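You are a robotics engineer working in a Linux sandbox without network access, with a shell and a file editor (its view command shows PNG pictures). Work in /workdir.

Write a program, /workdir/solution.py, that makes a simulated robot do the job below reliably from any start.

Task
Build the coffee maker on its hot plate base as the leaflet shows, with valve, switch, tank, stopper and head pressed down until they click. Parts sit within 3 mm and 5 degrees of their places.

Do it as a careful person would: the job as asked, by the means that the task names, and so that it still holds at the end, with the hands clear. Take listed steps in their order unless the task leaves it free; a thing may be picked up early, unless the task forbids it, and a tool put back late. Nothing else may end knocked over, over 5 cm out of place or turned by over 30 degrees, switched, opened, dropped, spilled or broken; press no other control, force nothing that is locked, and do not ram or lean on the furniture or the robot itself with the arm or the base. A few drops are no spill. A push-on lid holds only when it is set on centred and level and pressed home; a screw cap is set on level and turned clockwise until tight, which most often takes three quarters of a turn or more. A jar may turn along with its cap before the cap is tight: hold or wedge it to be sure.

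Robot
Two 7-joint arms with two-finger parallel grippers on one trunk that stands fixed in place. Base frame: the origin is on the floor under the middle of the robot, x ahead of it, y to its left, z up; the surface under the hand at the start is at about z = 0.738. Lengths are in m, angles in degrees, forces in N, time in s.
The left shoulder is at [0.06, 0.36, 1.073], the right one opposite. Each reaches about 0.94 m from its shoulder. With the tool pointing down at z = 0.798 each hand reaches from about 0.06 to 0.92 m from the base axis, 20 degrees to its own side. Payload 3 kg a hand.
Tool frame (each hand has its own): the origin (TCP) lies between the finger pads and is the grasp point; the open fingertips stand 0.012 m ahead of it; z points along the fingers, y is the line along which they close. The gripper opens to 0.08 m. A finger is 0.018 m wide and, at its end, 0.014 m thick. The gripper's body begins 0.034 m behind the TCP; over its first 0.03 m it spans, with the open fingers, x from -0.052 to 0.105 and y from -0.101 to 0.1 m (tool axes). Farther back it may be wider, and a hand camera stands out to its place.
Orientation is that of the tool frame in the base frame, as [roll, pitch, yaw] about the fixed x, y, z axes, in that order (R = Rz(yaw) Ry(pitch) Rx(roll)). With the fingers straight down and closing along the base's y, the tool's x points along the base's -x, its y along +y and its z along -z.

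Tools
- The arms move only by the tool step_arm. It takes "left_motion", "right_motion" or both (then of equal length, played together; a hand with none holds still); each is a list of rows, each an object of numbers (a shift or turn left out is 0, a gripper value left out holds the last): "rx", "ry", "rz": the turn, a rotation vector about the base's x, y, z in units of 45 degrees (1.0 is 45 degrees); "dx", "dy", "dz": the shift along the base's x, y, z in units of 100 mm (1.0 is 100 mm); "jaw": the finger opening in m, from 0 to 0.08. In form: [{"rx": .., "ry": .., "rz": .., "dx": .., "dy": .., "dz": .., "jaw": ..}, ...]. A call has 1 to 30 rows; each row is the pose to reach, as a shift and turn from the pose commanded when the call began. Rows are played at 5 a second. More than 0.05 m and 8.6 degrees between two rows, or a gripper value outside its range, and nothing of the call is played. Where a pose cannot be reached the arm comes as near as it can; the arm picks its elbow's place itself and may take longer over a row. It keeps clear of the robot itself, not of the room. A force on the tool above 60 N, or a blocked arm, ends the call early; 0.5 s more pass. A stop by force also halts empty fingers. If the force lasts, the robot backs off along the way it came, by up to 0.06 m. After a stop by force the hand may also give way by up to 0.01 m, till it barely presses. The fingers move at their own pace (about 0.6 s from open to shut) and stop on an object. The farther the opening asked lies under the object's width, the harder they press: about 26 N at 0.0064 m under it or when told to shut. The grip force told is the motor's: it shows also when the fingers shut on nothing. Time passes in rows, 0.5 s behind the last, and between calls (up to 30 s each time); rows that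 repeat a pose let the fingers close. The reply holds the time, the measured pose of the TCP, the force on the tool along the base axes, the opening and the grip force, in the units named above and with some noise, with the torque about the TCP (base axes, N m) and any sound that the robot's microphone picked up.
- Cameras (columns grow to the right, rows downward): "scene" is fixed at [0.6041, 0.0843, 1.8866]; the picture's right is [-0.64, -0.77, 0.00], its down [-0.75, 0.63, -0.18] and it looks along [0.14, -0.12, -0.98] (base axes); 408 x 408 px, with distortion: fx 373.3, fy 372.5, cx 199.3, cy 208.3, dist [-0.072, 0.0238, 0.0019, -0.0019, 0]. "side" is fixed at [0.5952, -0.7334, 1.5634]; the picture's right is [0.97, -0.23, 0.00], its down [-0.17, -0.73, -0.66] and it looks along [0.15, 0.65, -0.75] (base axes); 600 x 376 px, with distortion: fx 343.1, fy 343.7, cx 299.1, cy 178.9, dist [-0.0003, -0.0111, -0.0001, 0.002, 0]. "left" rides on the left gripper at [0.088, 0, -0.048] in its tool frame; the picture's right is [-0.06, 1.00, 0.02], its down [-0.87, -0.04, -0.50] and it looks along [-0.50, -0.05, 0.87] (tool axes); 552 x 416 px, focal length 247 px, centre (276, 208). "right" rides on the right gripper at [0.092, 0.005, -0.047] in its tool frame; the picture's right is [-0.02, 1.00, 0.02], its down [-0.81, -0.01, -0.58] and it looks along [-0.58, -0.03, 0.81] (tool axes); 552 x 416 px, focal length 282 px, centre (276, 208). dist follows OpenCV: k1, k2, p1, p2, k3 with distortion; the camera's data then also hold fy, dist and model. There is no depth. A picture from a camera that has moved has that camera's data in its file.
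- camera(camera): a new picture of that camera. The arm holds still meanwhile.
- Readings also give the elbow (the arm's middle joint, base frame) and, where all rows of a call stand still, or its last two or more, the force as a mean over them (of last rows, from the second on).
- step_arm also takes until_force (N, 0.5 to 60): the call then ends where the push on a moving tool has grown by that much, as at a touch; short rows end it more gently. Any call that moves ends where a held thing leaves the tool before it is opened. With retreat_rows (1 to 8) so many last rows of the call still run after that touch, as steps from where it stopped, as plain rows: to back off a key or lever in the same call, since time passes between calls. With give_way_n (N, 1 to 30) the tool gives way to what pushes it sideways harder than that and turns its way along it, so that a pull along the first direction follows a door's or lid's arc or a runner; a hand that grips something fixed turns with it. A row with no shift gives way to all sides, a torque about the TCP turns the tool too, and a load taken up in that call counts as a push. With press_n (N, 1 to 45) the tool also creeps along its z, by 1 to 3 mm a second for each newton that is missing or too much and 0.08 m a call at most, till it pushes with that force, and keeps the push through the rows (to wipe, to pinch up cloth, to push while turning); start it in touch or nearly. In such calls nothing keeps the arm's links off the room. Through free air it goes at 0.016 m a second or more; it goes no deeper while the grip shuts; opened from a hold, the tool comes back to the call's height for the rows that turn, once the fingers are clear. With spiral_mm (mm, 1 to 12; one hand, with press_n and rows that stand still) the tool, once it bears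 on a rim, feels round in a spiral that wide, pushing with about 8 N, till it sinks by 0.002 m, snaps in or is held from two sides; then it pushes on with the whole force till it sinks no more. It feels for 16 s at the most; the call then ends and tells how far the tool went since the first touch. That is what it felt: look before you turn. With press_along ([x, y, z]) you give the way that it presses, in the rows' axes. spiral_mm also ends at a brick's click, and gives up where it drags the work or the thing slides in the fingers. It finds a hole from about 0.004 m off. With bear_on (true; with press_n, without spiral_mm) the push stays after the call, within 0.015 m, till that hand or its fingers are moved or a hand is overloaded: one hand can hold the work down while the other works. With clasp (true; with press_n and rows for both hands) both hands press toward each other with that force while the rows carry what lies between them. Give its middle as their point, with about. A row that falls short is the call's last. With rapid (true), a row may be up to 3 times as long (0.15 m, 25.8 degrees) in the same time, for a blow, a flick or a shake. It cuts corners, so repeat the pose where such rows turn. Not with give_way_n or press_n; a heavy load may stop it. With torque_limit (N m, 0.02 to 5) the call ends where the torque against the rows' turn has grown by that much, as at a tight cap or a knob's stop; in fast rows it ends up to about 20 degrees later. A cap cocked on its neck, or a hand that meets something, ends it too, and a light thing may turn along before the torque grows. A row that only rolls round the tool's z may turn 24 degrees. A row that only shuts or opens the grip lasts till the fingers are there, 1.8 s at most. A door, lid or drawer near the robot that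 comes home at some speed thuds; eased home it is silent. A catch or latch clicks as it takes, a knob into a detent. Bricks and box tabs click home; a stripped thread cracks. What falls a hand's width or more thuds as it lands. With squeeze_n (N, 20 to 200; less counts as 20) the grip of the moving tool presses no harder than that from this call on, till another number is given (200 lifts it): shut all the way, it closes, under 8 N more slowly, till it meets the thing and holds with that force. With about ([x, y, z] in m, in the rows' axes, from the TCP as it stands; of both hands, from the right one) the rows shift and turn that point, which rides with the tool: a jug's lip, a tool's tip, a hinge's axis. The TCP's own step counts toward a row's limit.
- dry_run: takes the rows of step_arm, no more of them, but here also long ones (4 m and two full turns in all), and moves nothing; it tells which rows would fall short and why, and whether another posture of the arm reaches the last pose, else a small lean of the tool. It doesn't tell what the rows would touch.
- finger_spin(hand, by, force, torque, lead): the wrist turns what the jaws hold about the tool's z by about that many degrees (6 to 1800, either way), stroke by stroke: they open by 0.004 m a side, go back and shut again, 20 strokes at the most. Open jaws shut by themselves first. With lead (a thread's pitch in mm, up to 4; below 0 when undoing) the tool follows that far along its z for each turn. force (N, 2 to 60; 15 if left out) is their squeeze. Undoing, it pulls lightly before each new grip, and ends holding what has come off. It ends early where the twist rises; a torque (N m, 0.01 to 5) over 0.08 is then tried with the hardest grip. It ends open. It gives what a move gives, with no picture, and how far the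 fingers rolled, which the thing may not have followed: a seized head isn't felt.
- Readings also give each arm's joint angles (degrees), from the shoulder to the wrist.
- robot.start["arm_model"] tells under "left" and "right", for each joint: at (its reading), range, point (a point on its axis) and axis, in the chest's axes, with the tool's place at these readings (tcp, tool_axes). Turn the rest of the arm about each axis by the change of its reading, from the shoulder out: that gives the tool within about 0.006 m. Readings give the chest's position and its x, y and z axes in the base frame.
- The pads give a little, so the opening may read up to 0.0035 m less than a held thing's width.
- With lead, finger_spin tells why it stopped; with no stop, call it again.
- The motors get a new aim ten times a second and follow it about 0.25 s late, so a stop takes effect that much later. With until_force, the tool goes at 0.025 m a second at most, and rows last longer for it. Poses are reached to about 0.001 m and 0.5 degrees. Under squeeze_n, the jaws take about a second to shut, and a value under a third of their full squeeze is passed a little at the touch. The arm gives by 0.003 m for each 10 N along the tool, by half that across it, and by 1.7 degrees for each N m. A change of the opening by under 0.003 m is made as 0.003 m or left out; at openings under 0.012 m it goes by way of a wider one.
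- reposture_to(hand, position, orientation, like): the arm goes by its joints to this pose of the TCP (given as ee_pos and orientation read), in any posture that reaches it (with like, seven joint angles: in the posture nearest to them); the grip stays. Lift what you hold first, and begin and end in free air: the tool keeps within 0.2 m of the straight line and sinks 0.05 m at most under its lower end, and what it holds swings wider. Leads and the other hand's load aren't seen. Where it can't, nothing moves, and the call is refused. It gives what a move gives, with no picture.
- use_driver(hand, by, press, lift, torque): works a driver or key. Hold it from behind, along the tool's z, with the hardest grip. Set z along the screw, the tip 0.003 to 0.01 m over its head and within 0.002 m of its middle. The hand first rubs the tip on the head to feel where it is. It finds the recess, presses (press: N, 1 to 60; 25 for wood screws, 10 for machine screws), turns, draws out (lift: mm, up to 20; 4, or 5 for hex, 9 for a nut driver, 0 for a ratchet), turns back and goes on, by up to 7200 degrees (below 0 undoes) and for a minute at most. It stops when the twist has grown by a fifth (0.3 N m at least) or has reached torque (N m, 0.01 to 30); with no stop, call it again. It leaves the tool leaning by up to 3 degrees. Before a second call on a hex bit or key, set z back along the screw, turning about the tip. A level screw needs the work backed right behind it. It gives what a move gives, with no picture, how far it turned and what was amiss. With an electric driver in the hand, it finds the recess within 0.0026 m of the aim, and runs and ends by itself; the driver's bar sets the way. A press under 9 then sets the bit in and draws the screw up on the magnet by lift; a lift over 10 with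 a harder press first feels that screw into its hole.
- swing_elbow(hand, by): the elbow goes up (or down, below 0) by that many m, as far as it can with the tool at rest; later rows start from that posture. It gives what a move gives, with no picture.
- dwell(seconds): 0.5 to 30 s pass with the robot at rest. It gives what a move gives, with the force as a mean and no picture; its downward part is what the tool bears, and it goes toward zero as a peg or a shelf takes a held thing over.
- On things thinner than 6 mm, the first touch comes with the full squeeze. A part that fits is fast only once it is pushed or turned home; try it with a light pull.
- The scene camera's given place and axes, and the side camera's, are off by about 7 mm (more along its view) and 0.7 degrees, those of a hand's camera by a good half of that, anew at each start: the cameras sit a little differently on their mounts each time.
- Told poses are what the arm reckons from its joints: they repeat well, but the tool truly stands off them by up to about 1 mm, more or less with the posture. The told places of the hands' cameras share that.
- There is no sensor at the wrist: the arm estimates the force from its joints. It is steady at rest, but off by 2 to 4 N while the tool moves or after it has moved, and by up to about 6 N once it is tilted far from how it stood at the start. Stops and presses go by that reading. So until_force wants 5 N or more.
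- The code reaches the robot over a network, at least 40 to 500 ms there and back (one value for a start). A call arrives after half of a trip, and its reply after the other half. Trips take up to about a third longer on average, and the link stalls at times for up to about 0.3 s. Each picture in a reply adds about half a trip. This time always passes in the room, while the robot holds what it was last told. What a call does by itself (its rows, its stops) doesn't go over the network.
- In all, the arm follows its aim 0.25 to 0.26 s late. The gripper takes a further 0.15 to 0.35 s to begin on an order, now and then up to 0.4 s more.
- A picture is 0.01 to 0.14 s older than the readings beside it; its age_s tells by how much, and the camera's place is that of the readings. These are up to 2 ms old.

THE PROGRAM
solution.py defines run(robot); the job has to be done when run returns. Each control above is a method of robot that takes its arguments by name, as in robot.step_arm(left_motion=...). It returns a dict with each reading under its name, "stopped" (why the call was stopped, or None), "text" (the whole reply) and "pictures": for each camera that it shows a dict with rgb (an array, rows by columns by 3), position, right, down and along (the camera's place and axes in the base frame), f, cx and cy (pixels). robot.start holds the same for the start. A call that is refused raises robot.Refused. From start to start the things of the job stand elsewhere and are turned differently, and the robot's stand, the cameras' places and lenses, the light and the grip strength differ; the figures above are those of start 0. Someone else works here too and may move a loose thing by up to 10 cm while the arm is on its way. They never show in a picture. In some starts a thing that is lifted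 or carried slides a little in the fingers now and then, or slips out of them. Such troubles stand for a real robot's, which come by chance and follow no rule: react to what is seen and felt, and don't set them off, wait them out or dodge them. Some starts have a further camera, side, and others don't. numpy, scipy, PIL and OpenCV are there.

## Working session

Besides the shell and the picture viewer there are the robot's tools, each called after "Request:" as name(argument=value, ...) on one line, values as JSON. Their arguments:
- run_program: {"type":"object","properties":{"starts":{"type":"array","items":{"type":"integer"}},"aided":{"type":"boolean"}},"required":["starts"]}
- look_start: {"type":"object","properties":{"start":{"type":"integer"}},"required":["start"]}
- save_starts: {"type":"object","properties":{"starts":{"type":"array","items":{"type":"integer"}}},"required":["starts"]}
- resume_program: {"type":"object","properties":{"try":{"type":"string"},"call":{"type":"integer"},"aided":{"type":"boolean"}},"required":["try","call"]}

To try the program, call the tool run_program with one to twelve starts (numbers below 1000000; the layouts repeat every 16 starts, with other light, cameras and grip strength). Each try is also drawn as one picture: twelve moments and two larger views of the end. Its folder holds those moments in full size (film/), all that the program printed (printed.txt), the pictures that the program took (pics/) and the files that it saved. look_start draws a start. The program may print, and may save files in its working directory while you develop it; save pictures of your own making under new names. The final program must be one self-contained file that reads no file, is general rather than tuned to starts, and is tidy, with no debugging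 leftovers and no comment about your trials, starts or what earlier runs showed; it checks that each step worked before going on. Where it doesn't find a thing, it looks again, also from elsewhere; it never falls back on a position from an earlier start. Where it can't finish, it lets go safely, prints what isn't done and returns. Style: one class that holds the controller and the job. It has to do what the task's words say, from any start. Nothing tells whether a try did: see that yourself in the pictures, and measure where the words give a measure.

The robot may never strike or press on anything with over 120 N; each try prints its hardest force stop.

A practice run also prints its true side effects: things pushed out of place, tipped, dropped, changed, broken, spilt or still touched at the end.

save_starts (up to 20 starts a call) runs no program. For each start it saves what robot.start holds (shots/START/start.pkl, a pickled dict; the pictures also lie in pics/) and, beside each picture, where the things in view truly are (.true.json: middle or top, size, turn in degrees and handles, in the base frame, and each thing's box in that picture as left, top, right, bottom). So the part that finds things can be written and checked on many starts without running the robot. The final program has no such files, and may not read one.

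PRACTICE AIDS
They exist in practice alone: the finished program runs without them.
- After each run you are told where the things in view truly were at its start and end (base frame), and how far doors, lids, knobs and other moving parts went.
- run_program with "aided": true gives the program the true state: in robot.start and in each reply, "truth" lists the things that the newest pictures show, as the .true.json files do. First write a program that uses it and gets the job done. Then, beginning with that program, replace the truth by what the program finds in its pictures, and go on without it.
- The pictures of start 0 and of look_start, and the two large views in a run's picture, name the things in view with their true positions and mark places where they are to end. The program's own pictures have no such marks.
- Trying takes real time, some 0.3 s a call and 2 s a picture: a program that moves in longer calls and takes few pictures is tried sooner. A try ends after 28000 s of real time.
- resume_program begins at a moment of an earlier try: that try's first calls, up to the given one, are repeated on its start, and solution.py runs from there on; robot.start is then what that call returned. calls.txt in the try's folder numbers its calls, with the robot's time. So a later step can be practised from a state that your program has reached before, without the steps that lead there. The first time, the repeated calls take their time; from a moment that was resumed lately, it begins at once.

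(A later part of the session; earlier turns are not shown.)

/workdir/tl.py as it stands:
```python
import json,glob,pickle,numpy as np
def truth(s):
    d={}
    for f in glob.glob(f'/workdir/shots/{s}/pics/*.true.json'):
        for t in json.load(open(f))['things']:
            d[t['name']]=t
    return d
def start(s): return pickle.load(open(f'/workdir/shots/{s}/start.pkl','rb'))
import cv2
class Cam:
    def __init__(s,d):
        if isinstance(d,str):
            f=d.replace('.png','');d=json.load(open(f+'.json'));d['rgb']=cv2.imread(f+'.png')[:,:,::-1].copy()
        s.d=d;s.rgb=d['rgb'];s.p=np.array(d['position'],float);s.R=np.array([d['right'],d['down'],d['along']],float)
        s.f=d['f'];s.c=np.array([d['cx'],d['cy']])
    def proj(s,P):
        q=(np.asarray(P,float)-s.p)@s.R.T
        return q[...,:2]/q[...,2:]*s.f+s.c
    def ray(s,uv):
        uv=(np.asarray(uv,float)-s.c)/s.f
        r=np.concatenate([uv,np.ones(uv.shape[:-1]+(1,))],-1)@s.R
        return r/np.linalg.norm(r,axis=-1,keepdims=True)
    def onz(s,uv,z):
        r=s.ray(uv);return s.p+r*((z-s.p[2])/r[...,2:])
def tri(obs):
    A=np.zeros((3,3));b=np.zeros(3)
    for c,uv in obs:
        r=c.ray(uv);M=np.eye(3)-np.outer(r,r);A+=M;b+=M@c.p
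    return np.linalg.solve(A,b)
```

View /workdir/pics/m.png

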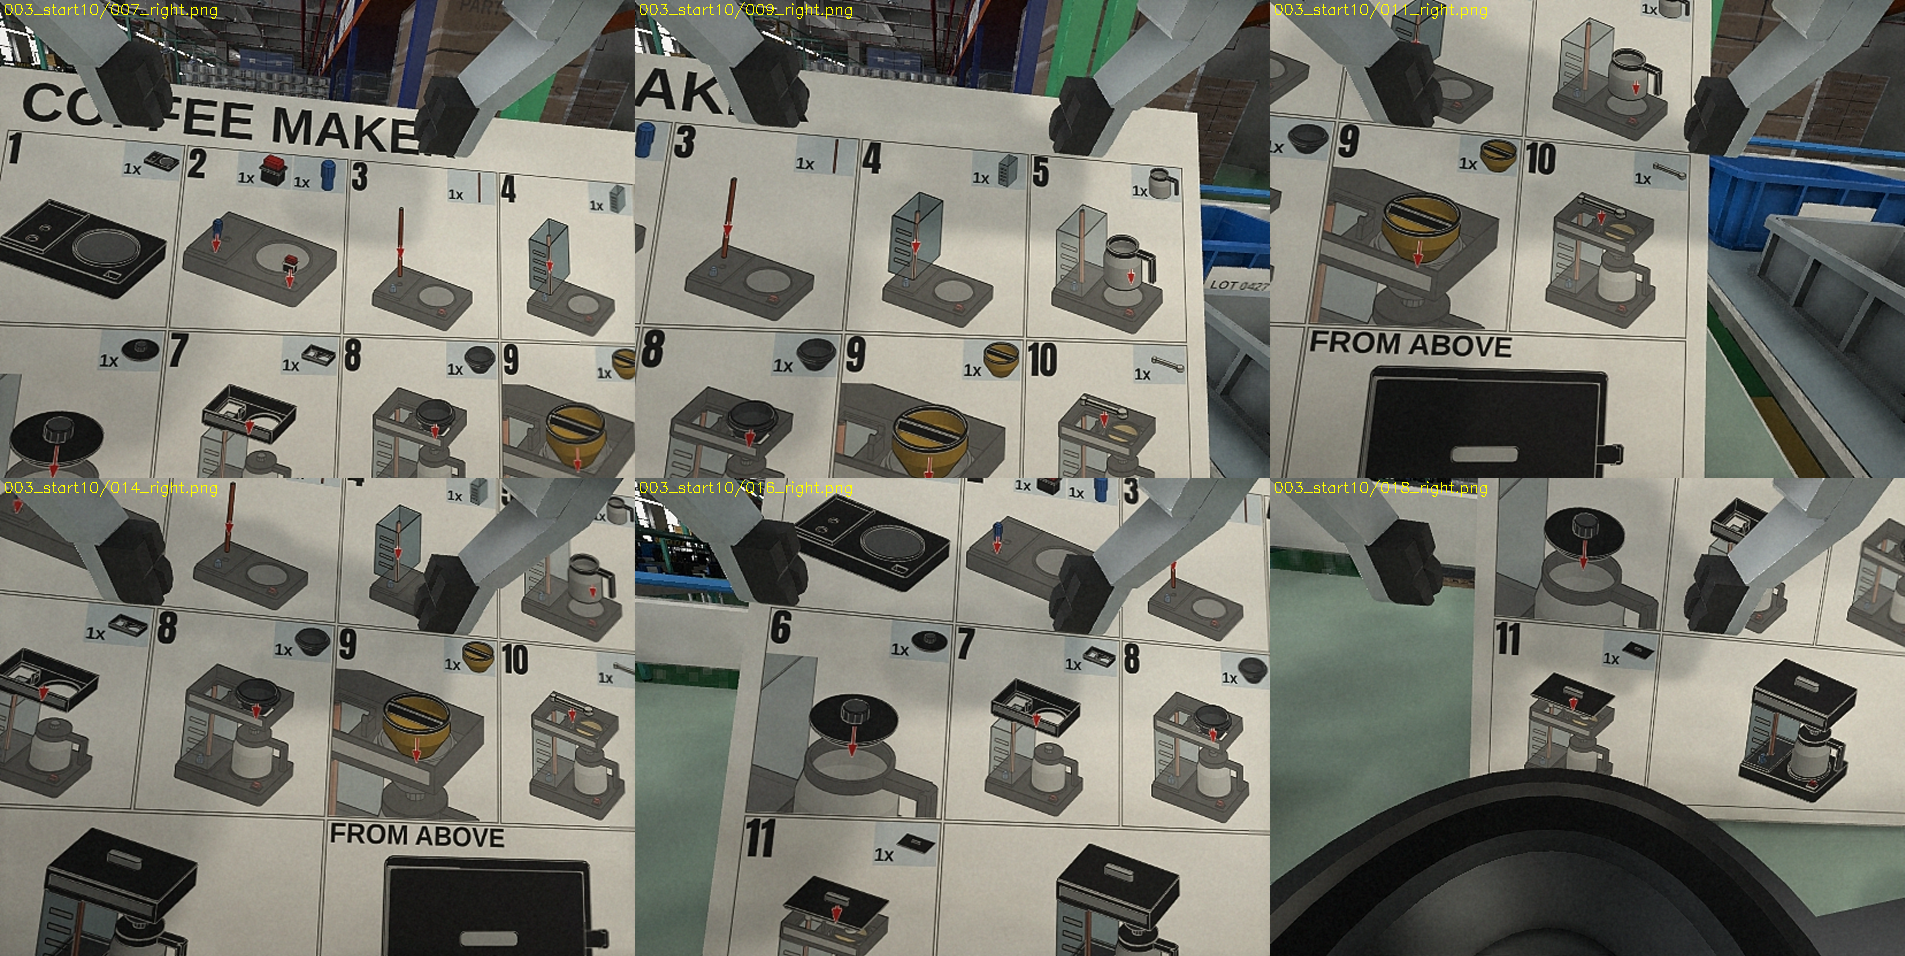

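View /workdir/pics/m2.png

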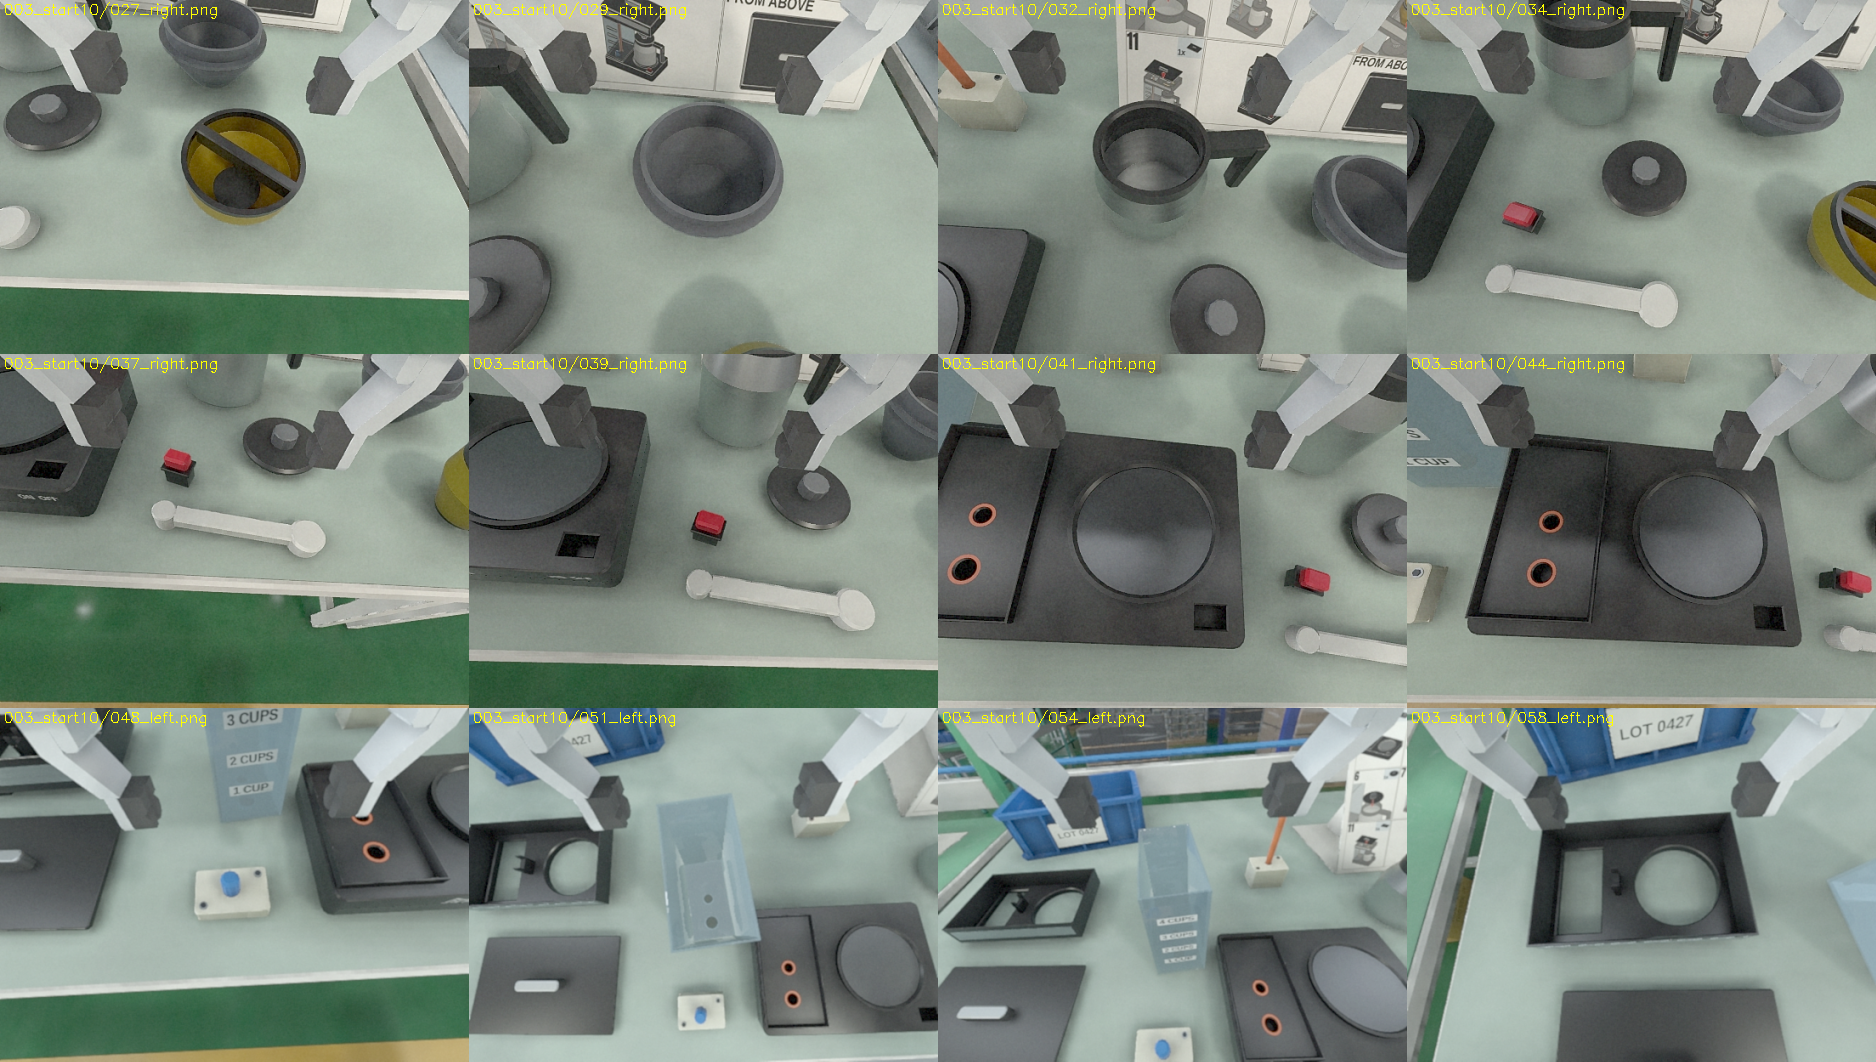

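```bash
cd /workdir && python3 -c "
import tl,numpy as np
st=tl.start(0)
for h in ('left','right'):
  m=st['arm_model'][h]
  print(h,{k:v for k,v in m.items() if k!='joints'})
  for j in m['joints']: print('  ',j)
print([k for k in st])
N=['hot plate base','rocker switch','inlet valve','riser tube','water tank','steel jug','jug stopper','brew head','filter cone','mesh filter','spray arm','top cover','leaflet']
print(' '*3,*[n.split()[-1][:6].ljust(14) for n in N])
for s in range(16):
  T=tl.truth(s)
  print('%2d'%s,*[('%d,%d,%d'%(T[n]['centre'][0]*1000,T[n]['centre'][1]*1000,T[n]['yaw']) if n in T else '-').ljust(14) for n in N])
"; grep -A1 MOVE runs/004_start10/printed.txt | grep -v '^--' | paste - - | cut -c1-190 | sed -n '1,12p'; head -c 1500 runs/004_start10/calls.txt
```

```text
left {'at': [6.29, -22.38, 8.67, 140.15, 3.69, 62.06, 12.5], 'range': [[-164.0, 164.0], [-99.0, 99.0], [-164.0, 164.0], [6.0, 174.0], [-164.0, 164.0], [-33.0, 179.0], [-209.0, 119.0]], 'point': [[0.06, 0.36, 0.0], [0.06, 0.36, 0.0], [-0.0596, 0.3732, 0.2922], [0.014, 0.3526, 0.3233], [0.3816, 0.2652, 0.216], [0.3816, 0.2652, 0.216], [0.4675, 0.2461, 0.109]], 'axis': [[0.0, 0.0, -1.0], [0.1095, 0.994, 0.0], [0.3785, -0.0417, -0.9247], [0.2467, 0.9674, 0.0574], [-0.8622, 0.1921, 0.4687], [0.2178, 0.976, 0.0005], [0.0, -0.0005, 1.0]], 'slides': [False, False, False, False, False, False, False], 'tcp': [0.4675, 0.2461, 0.009], 'tool_axes': [[-1.0, 0.0013, 0.0], [0.0013, 1.0, 0.0005], [0.0, 0.0005, -1.0]]}
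MOVE left [0.45 0.45 1.1 ] {} []	time: 1.9
MOVE right [ 0.62 -0.05  1.02] {} []	time: 4.0
MOVE right [0.66 0.   1.  ] {} []	time: 7.2
MOVE right [ 0.62 -0.1   1.  ] {} []	time: 10.1
MOVE right [ 0.62 -0.05  1.  ] {} []	time: 13.7
MOVE right [ 0.6  -0.25  0.95] {} []	time: 16.5
MOVE right [ 0.68 -0.25  0.95] {} []	time: 18.9
MOVE right [ 0.68 -0.3   0.95] {} []	time: 22.9
MOVE right [ 0.68 -0.25  0.98] {} []	time: 27.0
MOVE right [ 0.66 -0.2   0.98] {} []	time: 30.7
MOVE right [ 0.6  -0.05  1.  ] {} []	time: 33.3
MOVE right [ 0.55 -0.1   0.98] {} []	time: 36.5
1 1.9 s step_arm
2 4.0 s step_arm
3 4.3 s camera
4 7.2 s step_arm
5 7.4 s camera
6 10.1 s step_arm
7 10.4 s camera
8 13.7 s step_arm
9 14.0 s camera
10 16.5 s step_arm
11 16.8 s camera
12 18.9 s step_arm
13 19.2 s camera
14 22.9 s step_arm
15 23.3 s camera
16 27.0 s step_arm
17 27.2 s camera
18 30.7 s step_arm
19 31.0 s camera
20 33.3 s step_arm
21 33.6 s camera
22 36.5 s step_arm
23 36.8 s camera
24 39.3 s step_arm
25 42.4 s step_arm
26 42.7 s camera
27 45.6 s step_arm
28 45.9 s camera
29 48.6 s step_arm
30 48.9 s camera
31 52.3 s step_arm
32 52.5 s camera
33 55.0 s step_arm
34 55.4 s camera
35 57.5 s step_arm
36 57.8 s camera
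37 61.5 s step_arm
38 61.7 s camera
39 65.4 s step_arm
40 65.7 s camera
41 69.2 s step_arm
42 69.5 s camera
43 71.8 s step_arm
44 72.1 s camera
45 75.0 s step_arm
46 75.2 s camera
47 77.2 s step_arm
48 81.7 s step_arm
49 83.2 s step_arm
50 83.5 s camera
51 85.2 s step_arm
52 86.8 s step_arm
53 87.1 s camera
54 88.8 s step_arm
55 90.5 s step_arm
56 90.8 s camera
57 92.6 s step_arm
58 94.2 s step_arm
59 94.4 s camera
60 96.2 s step_arm
61 97.4 s step_arm
62 100.2 s step_arm
63 100.5 s camera
64 104.5 s step_arm
65 105.0 s camera
66 107.9 s step_arm
67 108.1 s camera
68 112.2 s step_arm
69 112.5 s camera
70 113.0 s camera
71 113.4 s dry_runTraceback (most recent call last):
  File "<string>", line 7, in <module>
    for j in m['joints']: print('  ',j)
             ~^^^^^^^^^^
KeyError: 'joints'
```

```bash
cd /workdir && python3 -c "
import tl,numpy as np
st=tl.start(0)
print(st['arm_model']['right'])
print([k for k in st])
N=['hot plate base','rocker switch','inlet valve','riser tube','water tank','steel jug','jug stopper','brew head','filter cone','mesh filter','spray arm','top cover','leaflet']
print(' '*2,*[n.split()[-1][:6] for n in N])
for s in range(16):
  T=tl.truth(s)
  print('%2d'%s,*[('%d,%d,%d'%(T[n]['centre'][0]*1000,T[n]['centre'][1]*1000,T[n]['yaw']) if n in T else '-') for n in N])
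"; grep -E 'MOVE right|right_joint|right_orient' runs/004_start10/printed.txt | cut -c1-90 | sed -n '3,50p' | paste - - -
```

```text
{'at': [7.29, -7.02, 4.91, 123.66, 0.68, 63.31, 11.88], 'range': [[-164.0, 164.0], [-99.0, 99.0], [-164.0, 164.0], [6.0, 174.0], [-164.0, 164.0], [-33.0, 179.0], [-209.0, 119.0]], 'point': [[0.06, -0.36, 0.0], [0.06, -0.36, 0.0], [0.0217, -0.3649, 0.3136], [0.1017, -0.3475, 0.3237], [0.4736, -0.2684, 0.2251], [0.4736, -0.2684, 0.2251], [0.5597, -0.2503, 0.1181]], 'axis': [[0.0, 0.0, 1.0], [-0.1268, 0.9919, 0.0], [-0.1212, -0.0155, 0.9925], [-0.2107, 0.9775, -0.0105], [0.8746, 0.1837, -0.4488], [-0.2055, 0.9787, 0.0002], [0.0003, 0.0002, -1.0]], 'slides': [False, False, False, False, False, False, False], 'tcp': [0.5598, -0.2503, 0.0181], 'tool_axes': [[-1.0, 0.0004, -0.0003], [0.0004, 1.0, 0.0002], [0.0003, 0.0002, -1.0]]}
['stopped', 'text', 'time', 'left_ee_pos', 'left_orientation', 'left_wrist_force', 'left_wrist_torque', 'left_width', 'left_finger_force', 'left_joint angles', 'left_elbow', 'right_ee_pos', 'right_orientation', 'right_wrist_force', 'right_wrist_torque', 'right_width', 'right_finger_force', 'right_joint angles', 'right_elbow', 'chest position', 'chest axes', 'pictures', 'arm_model']
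   base switch valve tube tank jug stoppe head cone filter arm cover leafle
 0 697,-18,-119 741,-187,-115 646,185,-94 888,-22,-94 813,187,-71 799,-245,-102 670,-276,-114 862,366,-83 679,-442,-107 793,-402,-62 595,-197,-93 684,353,-107 -
 1 701,149,-69 696,-15,-73 597,327,-82 877,175,-82 756,354,-77 801,-27,-68 717,-130,-88 828,538,-90 817,-235,-110 697,-259,-92 624,-59,-78 618,512,-56 -
 2 697,11,-54 787,-193,-109 635,190,-92 884,-7,-92 810,180,-85 891,-137,-79 699,-283,-83 826,363,-91 843,-333,-124 688,-413,-117 599,-225,-98 665,365,-96 -
 3 691,-70,-103 681,-232,-130 640,139,-97 870,-80,-97 795,138,-111 743,-285,-98 655,-312,-117 932,293,-59 763,-432,-103 605,-449,-113 556,-296,-95 703,303,-107 -
 4 728,38,-78 728,-136,-53 642,227,-91 895,34,-91 805,243,-63 791,-192,-88 691,-219,-88 910,407,-104 777,-382,-71 613,-316,-79 610,-121,-92 731,392,-94 -
 5 710,87,-104 684,-48,-48 590,274,-85 862,109,-85 771,312,-98 857,-60,-90 730,-153,-95 819,477,-84 825,-278,-62 702,-329,-111 602,-144,-88 603,486,-69 -
 6 682,7,-96 699,-159,-127 614,194,-91 867,1,-91 761,169,-86 638,-368,73 711,-242,-119 902,381,-88 827,-184,-84 767,-366,-88 599,-207,-98 695,386,-80 -
 7 720,78,-95 582,8,-76 599,251,-87 865,77,-87 724,257,-89 812,-320,169 728,-187,-94 819,474,-88 646,-327,-74 854,-143,-53 615,-134,-111 627,435,-61 -
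 8 700,89,-89 702,-95,-70 592,285,-85 862,117,-85 810,279,-103 795,-136,-102 706,-174,-63 799,479,-109 904,-251,-122 686,-323,-65 607,-131,-93 589,450,-87 -
 9 652,119,-75 731,5,-83 579,291,-82 859,140,-82 689,293,-95 789,-99,-67 711,-160,-85 832,498,-84 782,-248,-48 667,-274,-68 609,-122,-83 597,470,-92 1006,-116,-70
10 651,54,-90 625,-110,-105 599,231,-89 857,46,-89 746,216,-84 776,-159,-79 672,-200,-72 806,463,-90 761,-333,-75 619,-365,-122 578,-161,-96 638,444,-92 960,-297,-88
11 742,35,-80 717,-110,-79 623,213,-92 871,14,-92 734,223,-106 808,-172,-113 677,-192,-78 888,368,-73 588,-397,-115 771,-354,-109 588,-121,-89 664,398,-86 -
12 748,18,-102 605,9,-89 624,228,-90 880,40,-89 810,179,-96 811,-203,-94 667,-251,-82 909,380,-97 783,-335,-95 644,-380,-66 594,-218,-83 722,460,-87 -
13 698,102,-103 643,-86,-87 576,269,-84 849,106,-84 752,260,-98 821,-300,-9 663,-153,-72 768,478,-76 767,-114,-70 632,-321,-108 590,-127,-85 599,434,-81 -
14 658,182,-74 722,54,-118 551,364,-77 842,238,-77 685,371,-76 841,8,-52 712,-47,-92 799,522,-77 827,-153,-63 687,-197,-97 645,-37,-101 546,558,-94 -
15 738,-37,-68 619,-120,-77 650,180,-94 892,-26,-94 806,146,-122 787,-232,-93 689,-276,-116 917,325,-94 734,-427,-88 602,-372,-102 607,-218,-104 730,404,-90 -
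MOVE right [ 0.62 -0.05  1.02] {} []	right_orientation: [-179.9, -14.9, -179.9]	right_joint angles: [18.1, 27.2, 11.1, 86.6, 1.9, 79.8, 27.9]
MOVE right [0.66 0.   1.  ] {} []	right_orientation: [-179.8, -0.1, -120.2]	right_joint angles: [16.5, 31.6, 18.4, 85.9, -10.8, 64.2, -22.8]
MOVE right [ 0.62 -0.1   1.  ] {} []	right_orientation: [-179.9, -0.1, -70.0]	right_joint angles: [1.0, 17.4, 25.9, 108.2, -9.1, 56.3, -79.1]
MOVE right [ 0.62 -0.05  1.  ] {} []	right_orientation: [-179.9, -25.2, -0.1]	right_joint angles: [2.0, 14.3, 28.7, 119.3, -38.3, 30.9, -121.0]
MOVE right [ 0.6  -0.25  0.95] {} []	right_orientation: [-180.0, -29.7, 0.1]	right_joint angles: [-11.3, 6.0, 17.2, 140.9, -49.6, 5.8, -126.4]
MOVE right [ 0.68 -0.25  0.95] {} []	right_orientation: [-180.0, -0.1, 0.0]	right_joint angles: [-17.8, 24.6, 30.5, 107.6, -15.6, 51.9, -159.8]
MOVE right [ 0.68 -0.3   0.95] {} []	right_orientation: [-180.0, 0.1, -90.0]	right_joint angles: [-9.4, 21.2, 16.0, 109.4, -7.3, 50.4, -79.7]
MOVE right [ 0.68 -0.25  0.98] {} []	right_orientation: [-179.8, -20.0, 179.9]	right_joint angles: [5.8, 31.6, 4.3, 84.5, 1.0, 83.6, 9.7]
MOVE right [ 0.66 -0.2   0.98] {} []	right_orientation: [179.9, 0.1, 99.8]	right_joint angles: [20.2, 17.9, -5.7, 108.6, 2.0, 53.5, 93.8]
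MOVE right [ 0.6  -0.05  1.  ] {} []	right_orientation: [180.0, -0.1, 120.0]	right_joint angles: [28.2, 16.6, 1.8, 107.1, -0.5, 56.2, 90.1]
MOVE right [ 0.55 -0.1   0.98] {} []	right_orientation: [179.9, 19.9, -179.8]	right_joint angles: [25.8, 2.2, 2.6, 136.0, -21.9, 25.7, 46.6]
MOVE right [ 0.5  -0.35  1.1 ] {} []	right_orientation: [179.8, 0.3, -179.9]	right_joint angles: [15.4, -20.7, -12.9, 135.7, -4.8, 64.3, 5.3]
right_orientation: [-180.0, 0.2, -180.0]	right_joint angles: [15.4, -20.6, -12.9, 135.6, -5.0, 64.4, 5.4]	right_orientation: [-180.0, 0.2, -180.0]
right_joint angles: [15.4, -20.6, -12.9, 135.6, -5.0, 64.4, 5.4]	right_orientation: [-180.0, 0.2, -180.0]	right_joint angles: [15.4, -20.6, -12.9, 135.6, -5.0, 64.4, 5.4]
right_orientation: [-180.0, 0.2, -180.0]	right_joint angles: [15.4, -20.6, -12.9, 135.6, -5.0, 64.4, 5.4]	right_orientation: [-180.0, 0.2, -180.0]
right_joint angles: [15.4, -20.6, -12.8, 135.6, -5.0, 64.4, 5.4]	right_orientation: [-180.0, 0.2, -180.0]	right_joint angles: [15.4, -20.6, -12.8, 135.6, -5.0, 64.4, 5.4]
```

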